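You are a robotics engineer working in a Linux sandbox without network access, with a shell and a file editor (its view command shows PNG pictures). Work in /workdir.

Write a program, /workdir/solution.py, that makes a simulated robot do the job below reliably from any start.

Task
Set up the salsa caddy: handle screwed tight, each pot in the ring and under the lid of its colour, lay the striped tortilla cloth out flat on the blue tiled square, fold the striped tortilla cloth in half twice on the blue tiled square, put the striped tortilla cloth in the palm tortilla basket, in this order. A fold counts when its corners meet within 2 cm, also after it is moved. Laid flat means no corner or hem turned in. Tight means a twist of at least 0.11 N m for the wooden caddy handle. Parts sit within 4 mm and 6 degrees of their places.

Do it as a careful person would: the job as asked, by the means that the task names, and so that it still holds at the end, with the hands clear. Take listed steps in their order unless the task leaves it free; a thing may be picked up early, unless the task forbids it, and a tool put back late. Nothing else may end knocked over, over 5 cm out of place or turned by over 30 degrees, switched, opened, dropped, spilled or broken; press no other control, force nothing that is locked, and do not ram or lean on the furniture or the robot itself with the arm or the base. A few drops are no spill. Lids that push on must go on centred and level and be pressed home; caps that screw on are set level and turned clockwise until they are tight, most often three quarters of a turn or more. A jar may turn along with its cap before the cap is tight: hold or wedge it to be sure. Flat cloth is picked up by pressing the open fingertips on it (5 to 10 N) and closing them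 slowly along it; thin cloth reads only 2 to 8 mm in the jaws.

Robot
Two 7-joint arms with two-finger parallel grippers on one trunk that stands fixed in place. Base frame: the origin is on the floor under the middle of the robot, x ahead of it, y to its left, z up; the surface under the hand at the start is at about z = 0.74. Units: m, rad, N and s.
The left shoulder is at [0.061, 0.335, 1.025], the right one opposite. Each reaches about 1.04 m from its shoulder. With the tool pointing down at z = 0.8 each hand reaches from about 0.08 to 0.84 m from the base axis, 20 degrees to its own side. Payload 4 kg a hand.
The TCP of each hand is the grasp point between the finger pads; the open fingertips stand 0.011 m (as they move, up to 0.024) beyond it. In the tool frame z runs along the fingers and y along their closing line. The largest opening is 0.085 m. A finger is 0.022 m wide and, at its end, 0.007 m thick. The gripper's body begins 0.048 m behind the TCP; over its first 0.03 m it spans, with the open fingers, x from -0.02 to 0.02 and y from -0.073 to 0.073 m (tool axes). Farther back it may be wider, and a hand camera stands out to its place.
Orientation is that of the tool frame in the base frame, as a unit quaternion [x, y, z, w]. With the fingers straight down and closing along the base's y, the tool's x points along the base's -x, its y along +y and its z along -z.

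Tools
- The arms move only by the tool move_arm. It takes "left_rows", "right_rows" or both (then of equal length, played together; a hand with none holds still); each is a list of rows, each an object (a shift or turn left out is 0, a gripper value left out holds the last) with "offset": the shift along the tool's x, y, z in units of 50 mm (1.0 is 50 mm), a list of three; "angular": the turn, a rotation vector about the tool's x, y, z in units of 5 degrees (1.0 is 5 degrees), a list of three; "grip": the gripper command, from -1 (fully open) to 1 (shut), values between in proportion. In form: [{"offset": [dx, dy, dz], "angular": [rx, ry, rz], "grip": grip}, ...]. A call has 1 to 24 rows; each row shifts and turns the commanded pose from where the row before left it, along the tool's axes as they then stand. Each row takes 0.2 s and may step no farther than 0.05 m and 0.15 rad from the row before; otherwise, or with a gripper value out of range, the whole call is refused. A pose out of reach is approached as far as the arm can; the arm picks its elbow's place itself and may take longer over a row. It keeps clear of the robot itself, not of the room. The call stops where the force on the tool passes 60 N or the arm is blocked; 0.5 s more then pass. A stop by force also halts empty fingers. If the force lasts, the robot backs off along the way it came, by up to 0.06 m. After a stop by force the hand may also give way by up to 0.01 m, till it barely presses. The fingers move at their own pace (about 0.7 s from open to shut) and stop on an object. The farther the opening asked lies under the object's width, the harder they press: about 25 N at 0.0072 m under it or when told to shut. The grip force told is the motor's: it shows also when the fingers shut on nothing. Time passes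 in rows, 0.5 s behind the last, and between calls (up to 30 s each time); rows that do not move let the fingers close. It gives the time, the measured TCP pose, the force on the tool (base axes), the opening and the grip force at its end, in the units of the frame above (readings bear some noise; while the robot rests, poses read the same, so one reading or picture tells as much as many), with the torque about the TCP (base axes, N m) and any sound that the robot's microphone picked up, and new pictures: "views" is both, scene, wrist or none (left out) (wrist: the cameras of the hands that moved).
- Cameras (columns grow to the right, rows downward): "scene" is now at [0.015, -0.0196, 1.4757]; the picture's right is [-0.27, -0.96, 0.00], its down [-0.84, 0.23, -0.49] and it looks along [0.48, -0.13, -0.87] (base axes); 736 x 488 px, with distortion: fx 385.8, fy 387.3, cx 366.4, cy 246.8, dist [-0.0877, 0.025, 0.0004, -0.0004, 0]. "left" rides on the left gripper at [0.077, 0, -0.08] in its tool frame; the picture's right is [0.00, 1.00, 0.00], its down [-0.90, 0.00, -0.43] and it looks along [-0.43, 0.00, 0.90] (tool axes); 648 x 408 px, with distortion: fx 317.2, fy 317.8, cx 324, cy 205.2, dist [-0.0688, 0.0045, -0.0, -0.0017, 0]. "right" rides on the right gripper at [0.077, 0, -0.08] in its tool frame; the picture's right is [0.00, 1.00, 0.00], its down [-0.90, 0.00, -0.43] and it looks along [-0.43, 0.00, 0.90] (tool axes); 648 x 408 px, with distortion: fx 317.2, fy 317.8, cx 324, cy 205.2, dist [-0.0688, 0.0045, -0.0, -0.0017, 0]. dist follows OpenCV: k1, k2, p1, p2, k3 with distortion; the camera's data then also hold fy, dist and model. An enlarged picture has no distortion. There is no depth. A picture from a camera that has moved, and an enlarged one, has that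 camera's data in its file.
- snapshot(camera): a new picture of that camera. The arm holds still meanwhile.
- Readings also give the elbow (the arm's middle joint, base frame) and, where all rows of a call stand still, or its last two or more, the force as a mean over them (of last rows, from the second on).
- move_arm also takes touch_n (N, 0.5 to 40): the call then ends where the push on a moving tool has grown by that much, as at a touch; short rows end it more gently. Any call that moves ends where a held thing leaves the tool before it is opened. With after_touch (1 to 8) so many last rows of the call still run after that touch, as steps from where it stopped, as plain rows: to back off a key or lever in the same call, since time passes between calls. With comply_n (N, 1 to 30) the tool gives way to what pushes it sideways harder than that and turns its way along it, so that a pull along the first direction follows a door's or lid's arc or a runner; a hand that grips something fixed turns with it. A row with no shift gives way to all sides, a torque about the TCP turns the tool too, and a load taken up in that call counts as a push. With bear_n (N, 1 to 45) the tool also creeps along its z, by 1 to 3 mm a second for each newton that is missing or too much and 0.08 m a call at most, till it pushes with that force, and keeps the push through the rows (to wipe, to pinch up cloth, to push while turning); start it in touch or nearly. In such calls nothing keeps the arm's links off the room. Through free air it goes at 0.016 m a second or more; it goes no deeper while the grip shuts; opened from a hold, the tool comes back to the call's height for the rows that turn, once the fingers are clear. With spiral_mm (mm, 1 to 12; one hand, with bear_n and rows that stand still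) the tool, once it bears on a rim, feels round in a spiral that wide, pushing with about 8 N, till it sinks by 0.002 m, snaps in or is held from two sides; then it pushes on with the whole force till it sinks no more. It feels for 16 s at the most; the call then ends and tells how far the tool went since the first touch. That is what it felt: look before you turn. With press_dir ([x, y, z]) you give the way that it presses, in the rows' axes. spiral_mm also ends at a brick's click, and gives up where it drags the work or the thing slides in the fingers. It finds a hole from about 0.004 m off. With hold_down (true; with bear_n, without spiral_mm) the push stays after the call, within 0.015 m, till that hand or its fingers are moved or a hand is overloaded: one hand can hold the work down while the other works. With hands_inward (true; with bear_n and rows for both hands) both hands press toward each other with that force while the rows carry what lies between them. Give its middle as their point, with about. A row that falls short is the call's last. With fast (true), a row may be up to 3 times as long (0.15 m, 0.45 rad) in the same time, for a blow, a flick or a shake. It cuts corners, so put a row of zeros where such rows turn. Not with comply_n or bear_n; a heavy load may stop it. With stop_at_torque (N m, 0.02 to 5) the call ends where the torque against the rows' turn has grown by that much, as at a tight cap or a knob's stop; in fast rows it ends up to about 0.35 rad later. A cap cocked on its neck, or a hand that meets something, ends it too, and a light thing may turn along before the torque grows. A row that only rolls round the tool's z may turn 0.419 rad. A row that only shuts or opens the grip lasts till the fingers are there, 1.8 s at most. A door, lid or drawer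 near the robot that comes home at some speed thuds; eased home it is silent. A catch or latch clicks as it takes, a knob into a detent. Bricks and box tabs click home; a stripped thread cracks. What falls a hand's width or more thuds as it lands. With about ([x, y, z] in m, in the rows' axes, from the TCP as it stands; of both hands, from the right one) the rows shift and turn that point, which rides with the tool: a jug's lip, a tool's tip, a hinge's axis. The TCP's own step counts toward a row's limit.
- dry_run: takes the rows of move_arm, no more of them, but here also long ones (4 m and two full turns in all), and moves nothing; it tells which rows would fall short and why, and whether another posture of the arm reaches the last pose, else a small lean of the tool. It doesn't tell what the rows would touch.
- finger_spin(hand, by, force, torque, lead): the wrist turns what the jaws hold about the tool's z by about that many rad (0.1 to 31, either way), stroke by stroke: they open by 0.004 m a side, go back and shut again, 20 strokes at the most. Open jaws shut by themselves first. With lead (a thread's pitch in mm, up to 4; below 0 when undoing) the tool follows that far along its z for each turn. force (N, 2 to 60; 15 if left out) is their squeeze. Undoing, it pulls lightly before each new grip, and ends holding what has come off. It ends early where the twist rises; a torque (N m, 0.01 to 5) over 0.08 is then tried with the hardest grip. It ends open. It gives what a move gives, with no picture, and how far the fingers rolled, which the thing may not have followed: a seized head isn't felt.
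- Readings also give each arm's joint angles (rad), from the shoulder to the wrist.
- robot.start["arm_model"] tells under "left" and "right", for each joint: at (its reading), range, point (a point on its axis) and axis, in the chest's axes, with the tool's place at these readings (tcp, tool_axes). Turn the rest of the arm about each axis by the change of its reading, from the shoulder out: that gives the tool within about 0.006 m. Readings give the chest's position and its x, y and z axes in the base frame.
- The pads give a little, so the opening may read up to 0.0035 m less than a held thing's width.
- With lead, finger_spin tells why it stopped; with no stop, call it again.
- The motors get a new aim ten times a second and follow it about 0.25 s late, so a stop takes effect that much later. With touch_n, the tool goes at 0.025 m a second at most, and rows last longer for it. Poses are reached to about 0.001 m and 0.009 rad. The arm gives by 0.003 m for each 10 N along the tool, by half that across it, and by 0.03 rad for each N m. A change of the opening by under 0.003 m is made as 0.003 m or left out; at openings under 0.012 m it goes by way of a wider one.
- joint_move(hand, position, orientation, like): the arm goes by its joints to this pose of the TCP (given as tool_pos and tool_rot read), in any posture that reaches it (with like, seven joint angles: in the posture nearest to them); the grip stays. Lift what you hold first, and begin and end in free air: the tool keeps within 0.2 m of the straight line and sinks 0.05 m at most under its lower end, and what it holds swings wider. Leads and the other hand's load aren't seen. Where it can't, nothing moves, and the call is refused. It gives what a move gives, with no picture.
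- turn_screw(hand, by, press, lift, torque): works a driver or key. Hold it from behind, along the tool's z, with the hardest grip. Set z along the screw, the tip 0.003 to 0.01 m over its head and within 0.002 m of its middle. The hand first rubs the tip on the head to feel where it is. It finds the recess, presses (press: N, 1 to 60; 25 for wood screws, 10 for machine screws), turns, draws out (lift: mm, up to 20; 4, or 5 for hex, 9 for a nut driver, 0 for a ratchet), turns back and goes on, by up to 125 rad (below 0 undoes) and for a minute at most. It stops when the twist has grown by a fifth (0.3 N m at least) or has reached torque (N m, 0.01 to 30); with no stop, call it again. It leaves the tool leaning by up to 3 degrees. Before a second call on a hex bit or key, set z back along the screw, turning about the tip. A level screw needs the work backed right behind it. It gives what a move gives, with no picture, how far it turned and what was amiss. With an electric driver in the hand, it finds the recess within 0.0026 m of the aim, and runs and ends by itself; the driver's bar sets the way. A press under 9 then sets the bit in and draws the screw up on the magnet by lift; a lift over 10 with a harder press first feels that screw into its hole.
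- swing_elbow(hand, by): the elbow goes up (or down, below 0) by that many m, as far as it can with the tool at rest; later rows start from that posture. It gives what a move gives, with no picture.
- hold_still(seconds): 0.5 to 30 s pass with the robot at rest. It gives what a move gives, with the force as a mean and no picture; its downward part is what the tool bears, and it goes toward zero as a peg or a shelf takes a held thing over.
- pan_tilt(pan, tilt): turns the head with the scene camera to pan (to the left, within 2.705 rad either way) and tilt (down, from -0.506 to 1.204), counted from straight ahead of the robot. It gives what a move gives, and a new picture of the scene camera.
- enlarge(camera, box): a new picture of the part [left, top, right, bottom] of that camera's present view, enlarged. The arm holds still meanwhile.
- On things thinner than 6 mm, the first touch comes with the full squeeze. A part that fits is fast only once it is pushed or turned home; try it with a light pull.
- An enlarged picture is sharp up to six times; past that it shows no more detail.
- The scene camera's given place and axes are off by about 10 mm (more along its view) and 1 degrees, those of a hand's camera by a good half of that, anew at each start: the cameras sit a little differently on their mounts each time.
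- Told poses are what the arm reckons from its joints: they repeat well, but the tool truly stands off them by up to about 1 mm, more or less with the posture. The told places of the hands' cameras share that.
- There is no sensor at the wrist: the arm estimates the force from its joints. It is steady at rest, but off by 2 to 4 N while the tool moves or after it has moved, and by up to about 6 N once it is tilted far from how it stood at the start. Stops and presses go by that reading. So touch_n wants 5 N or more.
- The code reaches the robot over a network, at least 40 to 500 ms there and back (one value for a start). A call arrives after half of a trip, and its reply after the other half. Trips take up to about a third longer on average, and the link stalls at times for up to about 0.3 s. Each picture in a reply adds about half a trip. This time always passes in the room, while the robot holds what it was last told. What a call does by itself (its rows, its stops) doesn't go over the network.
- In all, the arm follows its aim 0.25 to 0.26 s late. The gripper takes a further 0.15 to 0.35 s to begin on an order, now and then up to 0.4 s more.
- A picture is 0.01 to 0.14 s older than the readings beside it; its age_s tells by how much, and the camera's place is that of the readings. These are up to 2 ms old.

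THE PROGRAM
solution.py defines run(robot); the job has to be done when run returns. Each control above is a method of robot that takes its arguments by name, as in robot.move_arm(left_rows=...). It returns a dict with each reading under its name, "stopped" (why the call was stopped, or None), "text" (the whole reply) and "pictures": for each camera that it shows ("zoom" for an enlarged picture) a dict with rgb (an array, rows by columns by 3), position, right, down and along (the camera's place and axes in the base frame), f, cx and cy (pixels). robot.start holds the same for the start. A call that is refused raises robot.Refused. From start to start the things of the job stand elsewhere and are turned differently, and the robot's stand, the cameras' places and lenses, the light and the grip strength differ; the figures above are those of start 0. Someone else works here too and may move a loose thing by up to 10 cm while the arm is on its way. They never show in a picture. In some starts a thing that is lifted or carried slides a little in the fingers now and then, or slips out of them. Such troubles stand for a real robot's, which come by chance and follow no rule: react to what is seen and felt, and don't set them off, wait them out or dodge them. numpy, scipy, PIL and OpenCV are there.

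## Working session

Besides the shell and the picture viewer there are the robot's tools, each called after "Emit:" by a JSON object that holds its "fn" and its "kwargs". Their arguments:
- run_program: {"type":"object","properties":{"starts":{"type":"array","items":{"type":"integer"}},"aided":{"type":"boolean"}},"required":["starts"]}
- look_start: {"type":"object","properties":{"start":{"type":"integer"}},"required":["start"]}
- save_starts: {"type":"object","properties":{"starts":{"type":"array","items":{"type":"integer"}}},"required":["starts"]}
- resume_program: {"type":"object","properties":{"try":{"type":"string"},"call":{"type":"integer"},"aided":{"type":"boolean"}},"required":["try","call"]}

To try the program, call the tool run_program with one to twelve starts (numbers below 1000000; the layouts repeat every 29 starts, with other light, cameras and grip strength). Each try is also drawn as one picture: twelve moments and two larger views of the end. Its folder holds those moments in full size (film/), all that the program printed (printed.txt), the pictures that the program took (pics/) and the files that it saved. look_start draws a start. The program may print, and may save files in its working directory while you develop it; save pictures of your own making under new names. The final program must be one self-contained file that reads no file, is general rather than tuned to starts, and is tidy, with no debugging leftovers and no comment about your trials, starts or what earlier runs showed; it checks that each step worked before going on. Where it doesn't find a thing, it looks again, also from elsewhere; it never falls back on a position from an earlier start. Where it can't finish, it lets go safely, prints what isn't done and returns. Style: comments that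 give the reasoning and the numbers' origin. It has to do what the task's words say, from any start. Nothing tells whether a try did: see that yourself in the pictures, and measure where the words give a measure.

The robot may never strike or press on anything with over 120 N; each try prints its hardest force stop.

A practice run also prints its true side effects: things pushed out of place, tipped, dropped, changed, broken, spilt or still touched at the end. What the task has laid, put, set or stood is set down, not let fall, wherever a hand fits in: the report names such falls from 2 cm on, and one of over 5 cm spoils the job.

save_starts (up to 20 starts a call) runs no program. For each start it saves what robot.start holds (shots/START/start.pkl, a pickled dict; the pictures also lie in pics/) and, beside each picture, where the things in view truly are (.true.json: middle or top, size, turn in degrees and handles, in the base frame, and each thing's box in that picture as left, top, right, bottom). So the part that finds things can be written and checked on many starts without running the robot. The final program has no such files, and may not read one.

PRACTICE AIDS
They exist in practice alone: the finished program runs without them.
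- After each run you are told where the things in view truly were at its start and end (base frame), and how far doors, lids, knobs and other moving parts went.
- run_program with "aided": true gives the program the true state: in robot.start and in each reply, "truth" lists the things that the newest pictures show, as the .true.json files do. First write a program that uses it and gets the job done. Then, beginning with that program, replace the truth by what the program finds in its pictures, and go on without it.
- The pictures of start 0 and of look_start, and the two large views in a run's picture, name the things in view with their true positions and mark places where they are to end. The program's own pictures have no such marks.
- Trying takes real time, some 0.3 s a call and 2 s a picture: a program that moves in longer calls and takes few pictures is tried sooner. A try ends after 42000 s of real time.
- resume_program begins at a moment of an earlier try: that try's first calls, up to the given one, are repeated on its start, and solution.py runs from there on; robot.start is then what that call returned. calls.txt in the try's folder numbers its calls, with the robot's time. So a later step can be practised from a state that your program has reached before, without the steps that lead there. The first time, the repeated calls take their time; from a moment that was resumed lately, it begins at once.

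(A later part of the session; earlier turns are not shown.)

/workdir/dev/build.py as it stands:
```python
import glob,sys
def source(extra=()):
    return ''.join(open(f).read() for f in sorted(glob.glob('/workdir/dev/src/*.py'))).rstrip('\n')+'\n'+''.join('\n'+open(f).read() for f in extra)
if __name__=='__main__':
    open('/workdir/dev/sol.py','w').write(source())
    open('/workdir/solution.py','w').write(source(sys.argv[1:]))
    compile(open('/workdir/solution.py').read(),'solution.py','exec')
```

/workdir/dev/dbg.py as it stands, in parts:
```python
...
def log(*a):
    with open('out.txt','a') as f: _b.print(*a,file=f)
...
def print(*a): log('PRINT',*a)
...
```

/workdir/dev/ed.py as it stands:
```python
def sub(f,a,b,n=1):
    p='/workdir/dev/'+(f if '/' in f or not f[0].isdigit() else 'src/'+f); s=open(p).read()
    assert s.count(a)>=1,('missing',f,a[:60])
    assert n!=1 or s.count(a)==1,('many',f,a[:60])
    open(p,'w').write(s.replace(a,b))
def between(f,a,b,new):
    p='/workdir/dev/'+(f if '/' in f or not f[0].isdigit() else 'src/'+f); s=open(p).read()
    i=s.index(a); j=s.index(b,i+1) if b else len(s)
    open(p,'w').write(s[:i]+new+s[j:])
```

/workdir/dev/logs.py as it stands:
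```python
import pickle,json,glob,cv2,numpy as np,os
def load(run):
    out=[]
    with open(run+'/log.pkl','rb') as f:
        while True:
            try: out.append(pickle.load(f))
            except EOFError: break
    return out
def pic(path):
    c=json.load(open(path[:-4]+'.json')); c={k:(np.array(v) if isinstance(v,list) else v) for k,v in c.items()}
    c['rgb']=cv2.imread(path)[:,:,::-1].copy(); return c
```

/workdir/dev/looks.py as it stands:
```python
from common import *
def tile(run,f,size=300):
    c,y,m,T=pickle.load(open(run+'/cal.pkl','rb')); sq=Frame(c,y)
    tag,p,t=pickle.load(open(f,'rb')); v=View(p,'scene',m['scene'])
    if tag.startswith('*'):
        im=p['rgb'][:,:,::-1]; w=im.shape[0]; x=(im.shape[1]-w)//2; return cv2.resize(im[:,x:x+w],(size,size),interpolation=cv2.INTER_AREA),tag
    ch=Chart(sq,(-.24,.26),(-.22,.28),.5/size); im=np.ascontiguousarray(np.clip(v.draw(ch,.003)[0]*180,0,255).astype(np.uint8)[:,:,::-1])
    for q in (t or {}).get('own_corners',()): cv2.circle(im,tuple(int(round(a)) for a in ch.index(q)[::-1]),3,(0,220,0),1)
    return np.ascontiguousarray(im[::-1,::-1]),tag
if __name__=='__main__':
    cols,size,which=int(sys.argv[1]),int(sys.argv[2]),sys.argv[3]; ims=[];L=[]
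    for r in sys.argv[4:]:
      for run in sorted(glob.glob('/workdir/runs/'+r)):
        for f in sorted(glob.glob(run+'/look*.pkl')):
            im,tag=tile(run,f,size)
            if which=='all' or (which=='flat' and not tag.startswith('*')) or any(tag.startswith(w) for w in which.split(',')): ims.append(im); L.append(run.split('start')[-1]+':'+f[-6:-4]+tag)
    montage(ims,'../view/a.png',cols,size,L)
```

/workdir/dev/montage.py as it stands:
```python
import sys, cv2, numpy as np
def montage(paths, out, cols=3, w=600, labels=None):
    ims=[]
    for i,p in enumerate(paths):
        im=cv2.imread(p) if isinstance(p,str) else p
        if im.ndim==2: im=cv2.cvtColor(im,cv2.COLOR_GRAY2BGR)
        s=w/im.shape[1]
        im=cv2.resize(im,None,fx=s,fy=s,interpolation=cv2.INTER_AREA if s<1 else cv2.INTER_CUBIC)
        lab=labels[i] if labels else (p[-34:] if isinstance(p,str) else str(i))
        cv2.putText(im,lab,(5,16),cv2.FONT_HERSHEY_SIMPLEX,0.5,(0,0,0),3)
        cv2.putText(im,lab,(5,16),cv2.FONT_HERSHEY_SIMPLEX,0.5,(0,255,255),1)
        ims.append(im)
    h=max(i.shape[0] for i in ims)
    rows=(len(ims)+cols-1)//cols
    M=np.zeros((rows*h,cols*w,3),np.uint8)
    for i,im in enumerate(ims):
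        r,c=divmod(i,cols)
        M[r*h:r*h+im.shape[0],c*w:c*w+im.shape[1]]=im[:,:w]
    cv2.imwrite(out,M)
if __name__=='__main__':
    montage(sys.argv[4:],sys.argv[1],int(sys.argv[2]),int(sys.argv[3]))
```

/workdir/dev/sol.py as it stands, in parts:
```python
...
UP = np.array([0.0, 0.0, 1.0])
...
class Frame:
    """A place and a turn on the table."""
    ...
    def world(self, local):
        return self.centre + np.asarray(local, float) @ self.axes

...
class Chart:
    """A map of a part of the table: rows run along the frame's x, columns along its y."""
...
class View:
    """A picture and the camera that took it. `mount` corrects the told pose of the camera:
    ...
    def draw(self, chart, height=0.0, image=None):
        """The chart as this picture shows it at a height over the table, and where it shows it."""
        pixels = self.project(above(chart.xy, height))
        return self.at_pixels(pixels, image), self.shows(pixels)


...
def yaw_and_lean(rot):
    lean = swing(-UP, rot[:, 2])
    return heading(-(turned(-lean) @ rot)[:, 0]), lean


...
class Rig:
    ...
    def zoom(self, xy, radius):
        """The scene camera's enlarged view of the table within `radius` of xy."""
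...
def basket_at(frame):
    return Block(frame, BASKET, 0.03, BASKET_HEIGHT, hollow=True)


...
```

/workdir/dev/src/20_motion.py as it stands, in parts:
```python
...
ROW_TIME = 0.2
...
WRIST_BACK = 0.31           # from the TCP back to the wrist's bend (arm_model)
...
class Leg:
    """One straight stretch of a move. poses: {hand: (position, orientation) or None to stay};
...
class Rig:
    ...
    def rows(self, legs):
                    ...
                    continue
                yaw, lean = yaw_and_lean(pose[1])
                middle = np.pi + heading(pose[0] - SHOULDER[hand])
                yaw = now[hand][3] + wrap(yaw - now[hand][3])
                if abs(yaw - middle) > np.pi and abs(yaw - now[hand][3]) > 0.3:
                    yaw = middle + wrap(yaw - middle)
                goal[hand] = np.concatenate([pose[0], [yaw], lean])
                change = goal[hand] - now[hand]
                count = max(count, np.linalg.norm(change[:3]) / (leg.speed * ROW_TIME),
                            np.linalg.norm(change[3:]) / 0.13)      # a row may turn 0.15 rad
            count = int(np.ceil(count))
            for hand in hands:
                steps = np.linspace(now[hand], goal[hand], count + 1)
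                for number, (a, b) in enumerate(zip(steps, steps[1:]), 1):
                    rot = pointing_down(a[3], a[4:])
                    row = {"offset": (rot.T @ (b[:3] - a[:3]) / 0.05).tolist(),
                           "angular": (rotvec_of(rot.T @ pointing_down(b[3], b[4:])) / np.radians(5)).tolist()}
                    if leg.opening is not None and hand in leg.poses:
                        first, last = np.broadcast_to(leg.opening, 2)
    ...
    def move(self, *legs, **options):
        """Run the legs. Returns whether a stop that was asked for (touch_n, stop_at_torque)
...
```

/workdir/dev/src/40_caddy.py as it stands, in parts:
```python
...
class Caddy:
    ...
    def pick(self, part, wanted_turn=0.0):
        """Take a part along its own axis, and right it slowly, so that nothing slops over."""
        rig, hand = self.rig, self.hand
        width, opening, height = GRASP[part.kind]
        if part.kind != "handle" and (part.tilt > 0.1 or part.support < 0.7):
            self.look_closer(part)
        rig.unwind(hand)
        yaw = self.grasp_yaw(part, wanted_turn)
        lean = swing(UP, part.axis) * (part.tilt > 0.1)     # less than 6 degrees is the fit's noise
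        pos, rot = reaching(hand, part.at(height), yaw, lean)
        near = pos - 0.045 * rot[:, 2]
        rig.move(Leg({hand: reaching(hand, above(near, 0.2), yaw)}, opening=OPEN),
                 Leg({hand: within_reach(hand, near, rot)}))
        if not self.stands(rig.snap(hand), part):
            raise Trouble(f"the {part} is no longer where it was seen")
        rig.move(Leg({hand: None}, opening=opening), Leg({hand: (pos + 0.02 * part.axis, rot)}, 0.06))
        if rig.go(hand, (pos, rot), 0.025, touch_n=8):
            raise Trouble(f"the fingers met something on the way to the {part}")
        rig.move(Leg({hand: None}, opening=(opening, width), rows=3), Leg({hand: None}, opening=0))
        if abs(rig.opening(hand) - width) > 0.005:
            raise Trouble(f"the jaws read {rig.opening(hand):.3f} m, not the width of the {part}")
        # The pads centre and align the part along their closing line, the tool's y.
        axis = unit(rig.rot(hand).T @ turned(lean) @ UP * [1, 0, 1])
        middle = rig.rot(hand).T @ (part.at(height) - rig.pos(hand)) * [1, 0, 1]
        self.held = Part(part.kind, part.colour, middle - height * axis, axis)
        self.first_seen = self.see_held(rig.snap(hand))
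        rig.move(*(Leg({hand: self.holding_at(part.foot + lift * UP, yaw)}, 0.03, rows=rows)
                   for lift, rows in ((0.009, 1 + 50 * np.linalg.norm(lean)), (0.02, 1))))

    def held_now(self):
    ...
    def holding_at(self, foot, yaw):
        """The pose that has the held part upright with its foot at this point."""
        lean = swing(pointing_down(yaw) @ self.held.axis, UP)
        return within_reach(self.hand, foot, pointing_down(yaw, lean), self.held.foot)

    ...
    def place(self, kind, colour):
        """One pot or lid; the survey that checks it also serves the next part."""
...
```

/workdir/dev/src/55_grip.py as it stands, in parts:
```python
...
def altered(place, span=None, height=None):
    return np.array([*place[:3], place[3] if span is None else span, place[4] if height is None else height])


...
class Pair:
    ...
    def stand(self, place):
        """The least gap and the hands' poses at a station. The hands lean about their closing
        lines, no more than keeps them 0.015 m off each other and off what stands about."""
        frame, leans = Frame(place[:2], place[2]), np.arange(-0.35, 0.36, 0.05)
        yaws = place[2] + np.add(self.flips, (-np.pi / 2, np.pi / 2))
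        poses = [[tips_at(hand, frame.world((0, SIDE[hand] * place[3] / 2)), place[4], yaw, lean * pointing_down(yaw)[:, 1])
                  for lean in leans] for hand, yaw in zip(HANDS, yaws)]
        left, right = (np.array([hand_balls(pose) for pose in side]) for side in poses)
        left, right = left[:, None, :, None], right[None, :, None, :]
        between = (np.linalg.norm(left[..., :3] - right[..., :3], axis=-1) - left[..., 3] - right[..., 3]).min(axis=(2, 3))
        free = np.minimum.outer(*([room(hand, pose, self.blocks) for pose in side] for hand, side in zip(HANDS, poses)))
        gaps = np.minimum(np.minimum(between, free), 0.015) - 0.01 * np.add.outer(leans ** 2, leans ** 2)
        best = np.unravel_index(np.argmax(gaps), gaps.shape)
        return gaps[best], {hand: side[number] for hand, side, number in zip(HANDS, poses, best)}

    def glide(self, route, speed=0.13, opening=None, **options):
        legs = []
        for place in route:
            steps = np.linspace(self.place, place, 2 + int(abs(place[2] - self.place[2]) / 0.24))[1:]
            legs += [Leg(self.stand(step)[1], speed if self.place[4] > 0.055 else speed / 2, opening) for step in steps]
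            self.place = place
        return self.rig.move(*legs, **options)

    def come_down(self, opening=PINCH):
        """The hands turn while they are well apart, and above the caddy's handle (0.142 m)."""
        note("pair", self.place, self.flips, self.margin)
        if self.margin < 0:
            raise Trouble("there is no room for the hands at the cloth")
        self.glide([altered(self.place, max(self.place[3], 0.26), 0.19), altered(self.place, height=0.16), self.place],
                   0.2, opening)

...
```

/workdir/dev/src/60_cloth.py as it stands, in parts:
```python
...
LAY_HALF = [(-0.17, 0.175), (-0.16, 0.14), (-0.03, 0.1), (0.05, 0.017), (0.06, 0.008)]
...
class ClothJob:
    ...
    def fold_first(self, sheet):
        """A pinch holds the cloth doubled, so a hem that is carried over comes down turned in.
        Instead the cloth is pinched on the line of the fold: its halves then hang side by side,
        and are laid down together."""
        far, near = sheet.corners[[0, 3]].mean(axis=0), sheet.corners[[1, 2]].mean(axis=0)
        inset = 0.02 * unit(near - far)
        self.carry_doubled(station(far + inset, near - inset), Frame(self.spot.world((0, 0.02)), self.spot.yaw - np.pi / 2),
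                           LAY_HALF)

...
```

```bash
cd /workdir/dev && grep -n -A16 "act S0" ../runs/027_start47/out.txt | cut -c1-420; python3 - <<'E'
import glob
from montage import montage
P=sorted(glob.glob('/workdir/runs/027_start47/pics/*zoom.png'),key=lambda p:int(p.split('/')[-1].split('_')[0]))
print([p.split('/')[-1][:3] for p in P])
A=P[8:20]; B=P[21:33]
montage(A[0::2]+A[1::2]+B[0::2]+B[1::2],'../view/a.png',6,320,[p.split('/')[-1][:3] for p in A[0::2]+A[1::2]+B[0::2]+B[1::2]])
E
```

```text
35:NOTE act S0:11
36-NOTE pair [0.5147 0.0797 1.5696 0.2973 0.004 ] (0, 3.141592653589793) 0.0098
37-  #24 move_arm t=235.2 real=75  l[24] p=[0.3799, 0.116, 0.9688] F=[1.4, 1.8, 0.4] Mz=0.0 o=0.0049 g=0.0 q7=1.843 e=[0.2001, 0.3289, 1.422] r[24] p=[0.6333, 0.0059, 0.9665] F=[1.0, -0.9, -1.1] Mz=0.11 o=0.0056 g=0.0 q7=2.009 e=[0.3632, -0.2161, 1.2929]  
38-  #25 move_arm t=238.4 real=81  l[9] p=[0.3645, 0.0792, 0.7694] F=[0.5, 2.5, -0.7] Mz=-0.03 o=0.0049 g=0.2 q7=1.642 e=[0.3031, 0.227, 1.353] r[9] p=[0.6634, 0.0784, 0.7661] F=[1.3, -0.7, -1.3] Mz=-0.02 o=0.0056 g=0.0 q7=2.454 e=[0.416, -0.1237, 1.113]  
39-  #26 move_arm t=239.8 real=86 {'bear_n': 9} l[4] p=[0.3646, 0.0789, 0.7655] F=[-0.5, 4.2, 11.8] Mz=-0.08 o=0.0049 g=0.0 q7=1.621 e=[0.3033, 0.222, 1.351] r[4] p=[0.6646, 0.0792, 0.7661] F=[-0.9, -1.0, 8.9] Mz=-0.02 o=0.0056 g=0.4 q7=2.456 e=[0.416, -0.123, 1.1119]  
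40-  #27 move_arm t=241.2 real=92 {'bear_n': 9} l[4] p=[0.3647, 0.0789, 0.7655] F=[-0.1, 3.7, 9.3] Mz=-0.08 o=0.0049 g=0.1 q7=1.621 e=[0.3033, 0.222, 1.351] r[4] p=[0.6646, 0.0792, 0.7661] F=[-1.2, -1.1, 9.9] Mz=-0.02 o=0.0056 g=0.6 q7=2.456 e=[0.416, -0.123, 1.1119]  
41-  #28 move_arm t=242.5 real=98 {'bear_n': 9} l[2] p=[0.3552, 0.0771, 0.7662] F=[0.7, 1.7, -0.9] Mz=-0.2 o=0.0049 g=0.1 q7=1.203 e=[0.224, 0.152, 1.369] r[2] p=[0.6671, 0.0804, 0.7661] F=[1.3, -1.3, 0.2] Mz=-0.01 o=0.0056 g=0.1 q7=2.457 e=[0.4141, -0.1178, 1.1061] stopped in row 2 (left hand): the force on the tool passed its limit at 73 N (the readings are from after the stop); the commanded pose is now the measur
42-PRINT flatten: stopped in row 2 (left hand): the force on the tool passed its limit at 73 N (the readings are from after the stop); the commanded pose is now the measured one
43-  #29 move_arm t=245.2 real=109  l[4] p=[0.3552, 0.0772, 0.7662] F=[0.8, 1.6, -0.9] Mz=-0.12 o=0.0399 g=0.0 q7=1.204 e=[0.225, 0.1519, 1.369] r[4] p=[0.6674, 0.0804, 0.7663] F=[1.2, -0.8, -1.9] Mz=-0.06 o=0.0403 g=0.1 q7=2.457 e=[0.4141, -0.1178, 1.1061]  ['stops so far: 1, the hardest at 73 N']
44-  #30 move_arm t=247.5 real=113  l[4] p=[0.355, 0.0775, 0.9396] F=[1.6, 3.3, -0.2] Mz=-0.29 o=0.0399 g=0.1 q7=1.963 e=[0.158, 0.305, 1.4329] r[4] p=[0.6679, 0.0811, 0.9394] F=[1.6, -1.2, 0.0] Mz=0.1 o=0.0403 g=0.1 q7=2.459 e=[0.388, -0.1369, 1.2049]  ['stops so far: 1, the hardest at 73 N']
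45-  #31 move_arm t=249.1 real=114  l[1] p=[0.3549, 0.0775, 0.9397] F=[1.6, 3.4, -0.1] Mz=-0.31 o=0.0399 g=0.1 q7=1.963 e=[0.158, 0.305, 1.4329] r[1] p=[0.6679, 0.0811, 0.9406] F=[1.6, 0.0, 0.0] Mz=0.02 o=0.0403 g=0.0 q7=2.461 e=[0.388, -0.1369, 1.2049]  ['stops so far: 1, the hardest at 73 N']
46-  #32 move_arm t=249.9 real=115  l[1] p=[0.354, 0.0772, 0.9809] F=[-0.5, 1.0, -0.4] Mz=-0.29 o=0.0395 g=0.1 q7=2.079 e=[0.131, 0.3179, 1.4391]  ['stops so far: 1, the hardest at 73 N']
47-  #33 joint_move t=256.2 real=120 {'hand': 'left'} l[0] p=[0.4604, 0.4002, 1.05] F=[2.0, 0.2, 0.8] Mz=-0.21 o=0.0399 g=0.0 q7=0.182 e=[0.1578, 0.351, 1.4341]  ['stops so far: 1, the hardest at 73 N']
48-  #34 move_arm t=257.0 real=121  r[1] p=[0.6674, 0.081, 0.9785] F=[2.1, 0.0, -3.0] Mz=-0.03 o=0.0403 g=0.2 q7=2.454 e=[0.3778, -0.146, 1.2302]  ['stops so far: 1, the hardest at 73 N']
49-  #35 joint_move t=264.3 real=127 {'hand': 'right'} r[0] p=[0.4598, -0.4001, 1.0503] F=[2.6, -1.5, -0.4] Mz=0.12 o=0.0403 g=0.0 q7=0.173 e=[0.1571, -0.354, 1.4328]  ['stops so far: 1, the hardest at 73 N']
50-  #36 move_arm t=265.3 real=128  l[2] p=[0.4603, 0.337, 1.05] F=[1.7, 0.2, -1.3] Mz=-0.18 o=0.0399 g=0.1 q7=0.005 e=[0.1569, 0.339, 1.4338] r[2] p=[0.4599, -0.4224, 1.0498] F=[1.7, -0.8, -0.6] Mz=-0.05 o=0.0403 g=0.0 q7=0.232 e=[0.1611, -0.3589, 1.4322]  ['stops so far: 1, the hardest at 73 N']
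51-  #37 enlarge scene
['104', '107', '108', '119', '120', '129', '130', '146', '147', '154', '155', '159', '160', '163', '164', '166', '167', '169', '170', '172', '173', '181', '187', '188', '191', '192', '195', '196', '198', '199', '201', '202', '204', '205', '212', '213', '218', '219', '223', '224', '227', '228', '230', '231', '233', '234', '236', '237', '245']
```

View /workdir/view/a.png

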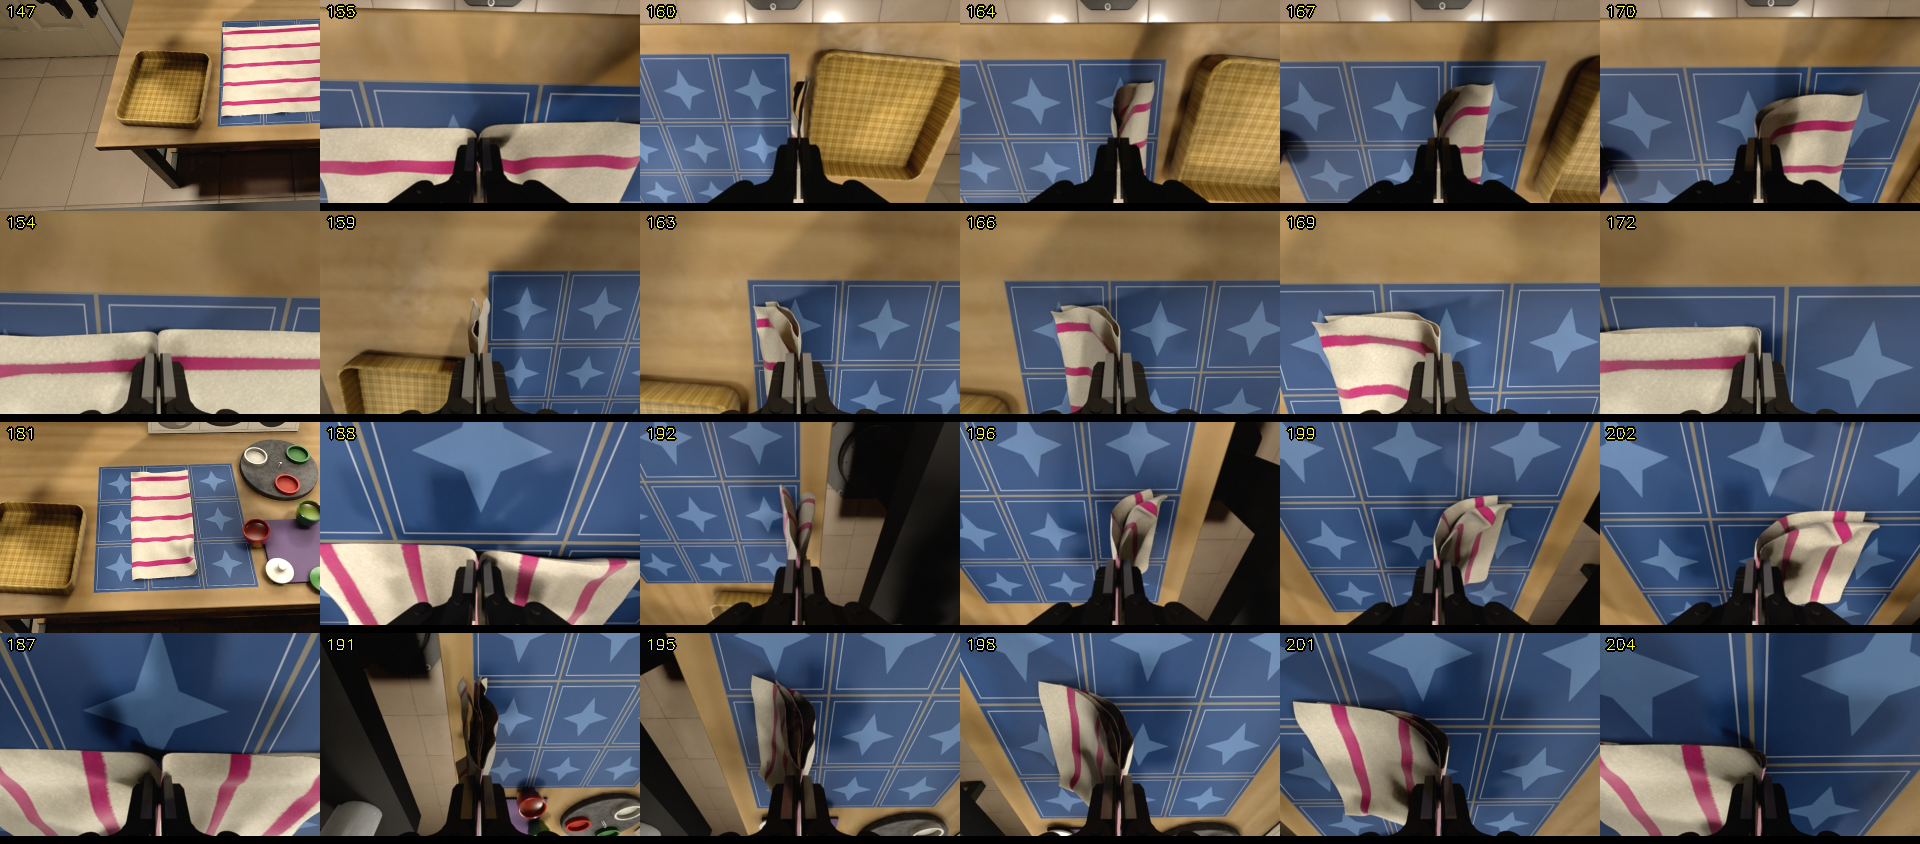

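```bash
cd /workdir/dev && cat > jl.py <<'E'
import sys,pickle,numpy as np
from common import *
f=open('/workdir/runs/'+sys.argv[1]+'/log.pkl','rb'); a,b=int(sys.argv[2]),int(sys.argv[3])
np.set_printoptions(precision=3,suppress=True,linewidth=200)
while True:
    try: n,name,r=pickle.load(f)
    except EOFError: break
    if a<=n<=b and 'left_tool_pos' in r:
        for h in sys.argv[4:]:
            y,l=yaw_and_lean(Rotation.from_quat(r[h+'_tool_rot']).as_matrix())
            print(n,h,r[h+'_tool_pos'],round(y,2),l,r[h+'_joint angles'],r[h+'_elbow'],[x for x in r['text'].split('\n') if x.startswith(h+' joints')])
E
python3 jl.py 027_start47 21 30 left; python3 - <<'E'
import pickle
s=pickle.load(open('/workdir/shots/0/start.pkl','rb'))
for j in s['arm_model']['left']['joints'] if isinstance(s['arm_model']['left'],dict) and 'joints' in s['arm_model']['left'] else [s['arm_model']['left']]: print(j)
E
```

```text
21 left [0.4603, 0.3369, 1.0504] 3.14 [ 0.002 -0.002  0.   ] [-0.072, 0.229, -0.066, 1.583, 0.017, 1.328, 0.009] [0.1539, 0.342, 1.4349] ["left joints allow a turn about the tool's z of: [4.014, -3.142]"]
24 left [0.3799, 0.116, 0.9688] 0.45 [ 0.002 -0.002  0.   ] [0.054, 0.349, -0.709, 1.794, 0.255, 1.094, 1.843] [0.2001, 0.3289, 1.422] ["left joints allow a turn about the tool's z of: [2.094, -5.236]"]
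25 left [0.3645, 0.0792, 0.7694] 0.0 [ 0.002 -0.096  0.   ] [0.424, 0.684, -0.438, 2.091, 0.806, 0.478, 1.642] [0.3031, 0.227, 1.353] ["left joints allow a turn about the tool's z of: [1.745, -6.283]"]
26 left [0.3646, 0.0789, 0.7655] 0.0 [ 0.002 -0.1    0.   ] [0.442, 0.689, -0.419, 2.096, 0.826, 0.461, 1.621] [0.3033, 0.222, 1.351] ["left joints allow a turn about the tool's z of: [1.745, -6.283]"]
27 left [0.3647, 0.0789, 0.7655] 0.0 [ 0.002 -0.1    0.   ] [0.442, 0.689, -0.419, 2.096, 0.826, 0.461, 1.621] [0.3033, 0.222, 1.351] ["left joints allow a turn about the tool's z of: [1.745, -6.283]"]
28 left [0.3552, 0.0771, 0.7662] -0.07 [-0.034 -0.26   0.   ] [0.848, 0.613, 0.01, 2.262, 1.194, 0.175, 1.203] [0.224, 0.152, 1.369] ["left joints allow a turn about the tool's z of: [2.094, -6.283]"]
29 left [0.3552, 0.0772, 0.7662] -0.07 [-0.035 -0.258  0.   ] [0.845, 0.613, 0.009, 2.262, 1.194, 0.175, 1.204] [0.225, 0.1519, 1.369] ["left joints allow a turn about the tool's z of: [2.094, -6.283]"]
30 left [0.355, 0.0775, 0.9396] -0.07 [-0.033 -0.258  0.   ] [0.314, 0.251, -0.63, 2.046, 0.489, 0.761, 1.963] [0.158, 0.305, 1.4329] ["left joints allow a turn about the tool's z of: [1.745, -5.411]"]
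{'at': [0.13404, 0.59149, -0.55728, 1.21667, 0.30264, 1.41372, 2.48151], 'range': [[-3.05433, 3.05433], [-2.19911, 2.19911], [-3.05433, 3.05433], [0.03491, 2.53073], [-3.05433, 3.05433], [-2.04204, 2.04204], [-3.05433, 3.05433]], 'point': [[0.06, 0.33, -0.1284], [0.0607, 0.3353, 0.0], [0.1778, 0.326, 0.1746], [0.2906, 0.3053, 0.3511], [0.4497, 0.174, 0.3205], [0.5323, 0.1097, 0.304], [0.5321, 0.1095, 0.1365]], 'axis': [[0.0, 0.0, -1.0], [0.1337, 0.991, 0.0], [0.5526, -0.0746, 0.8301], [0.5486, 0.7824, -0.295], [0.7802, -0.6058, -0.156], [0.6133, 0.7899, -0.0005], [0.0, -0.0007, -1.0]], 'slides': [False, False, False, False, False, False, False], 'tcp': [0.5322, 0.1094, -0.0055], 'tool_axes': [[-1.0, 0.0, 0.0], [0.0, 1.0, -0.0007], [0.0, -0.0007, -1.0]]}
```

```bash
cd /workdir/dev && python3 - <<'E'
from ed import *
sub('20_motion.py','''                count = max(count, np.linalg.norm(change[:3]) / (leg.speed * ROW_TIME),
                            np.linalg.norm(change[3:]) / 0.13)      # a row may turn 0.15 rad
''','''                # The wrist keeps to the speed too: a quick lean swings the elbow, and the tool strays.
                way = max(np.linalg.norm(change[:3]), WRIST_BACK * np.linalg.norm(change[4:]))
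                count = max(count, way / (leg.speed * ROW_TIME), np.linalg.norm(change[3:]) / 0.13)     # 0.15 rad is allowed
''')
sub('40_caddy.py','''        rig.move(*(Leg({hand: self.holding_at(part.foot + lift * UP, yaw)}, 0.03, rows=rows)
                   for lift, rows in ((0.009, 1 + 50 * np.linalg.norm(lean)), (0.02, 1))))
''','''        rig.move(*(Leg({hand: self.holding_at(part.foot + lift * UP, yaw)}, 0.03) for lift in (0.009, 0.02)))
''')
sub('55_grip.py','''        gaps = np.minimum(np.minimum(between, free), 0.015) - 0.01 * np.add.outer(leans ** 2, leans ** 2)
        best = np.unravel_index(np.argmax(gaps), gaps.shape)
        return gaps[best], {''','''        gaps, slant = np.minimum(np.minimum(between, free), 0.015), np.add.outer(leans ** 2, leans ** 2)
        best = np.unravel_index(np.argmax(gaps - 0.04 * slant), gaps.shape)
        return gaps[best] - 0.01 * slant[best], {''')
sub('55_grip.py','''        self.glide([altered(self.place, max(self.place[3], 0.26), 0.19), altered(self.place, height=0.16), self.place],
                   0.2, opening)''','''        self.glide([altered(self.place, max(self.place[3], 0.26), 0.19), altered(self.place, height=0.16),
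                    altered(self.place, height=0.026), self.place], 0.2, opening)''')
sub('60_cloth.py','''Frame(self.spot.world((0, 0.02)), self.spot.yaw - np.pi / 2),
                           LAY_HALF)''','''Frame(self.spot.centre, self.spot.yaw - np.pi / 2), LAY_HALF)''')
E
cat > t_in.py <<'E'
from looks import *
import glob,re
ims=[];L=[]
for f in sorted(glob.glob('/workdir/runs/0[1-9]*/look*.pkl')):
    tag,p,t=pickle.load(open(f,'rb'))
    if tag!='*': continue
    run=os.path.dirname(f); c,y,m,T=pickle.load(open(run+'/cal.pkl','rb'))
    l=[l for l in open(run+'/out.txt') if l.startswith('NOTE basket')][-1]; w=[float(x) for x in re.findall(r'-?\d+\.\d*',l)]
    b=basket_at(Frame(w[1:3],w[3])); v=View(p,'left',m['left']); ch=Chart(b.frame,(-.14,.14),(-.14,.14),.0015)
    rgb,_=v.draw(ch,.01)
    red, green, blue = np.log(np.moveaxis(cv2.GaussianBlur(rgb, (0, 0), 0.8), -1, 0) + 0.02)
    g=lambda a,lo,hi: cv2.applyColorMap(np.uint8(np.clip((a-lo)/(hi-lo),0,1)*255),cv2.COLORMAP_JET)
    ims+=[np.clip(rgb*170,0,255).astype(np.uint8)[...,::-1].copy(),g(red-blue,0,1),g(green-blue,0,1)]; L+=[run[-11:],'r-b','g-b']
montage(ims,'../view/a.png',6,250,L)
E
python3 build.py; python3 t_in.py
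```

```text
(no output)
```

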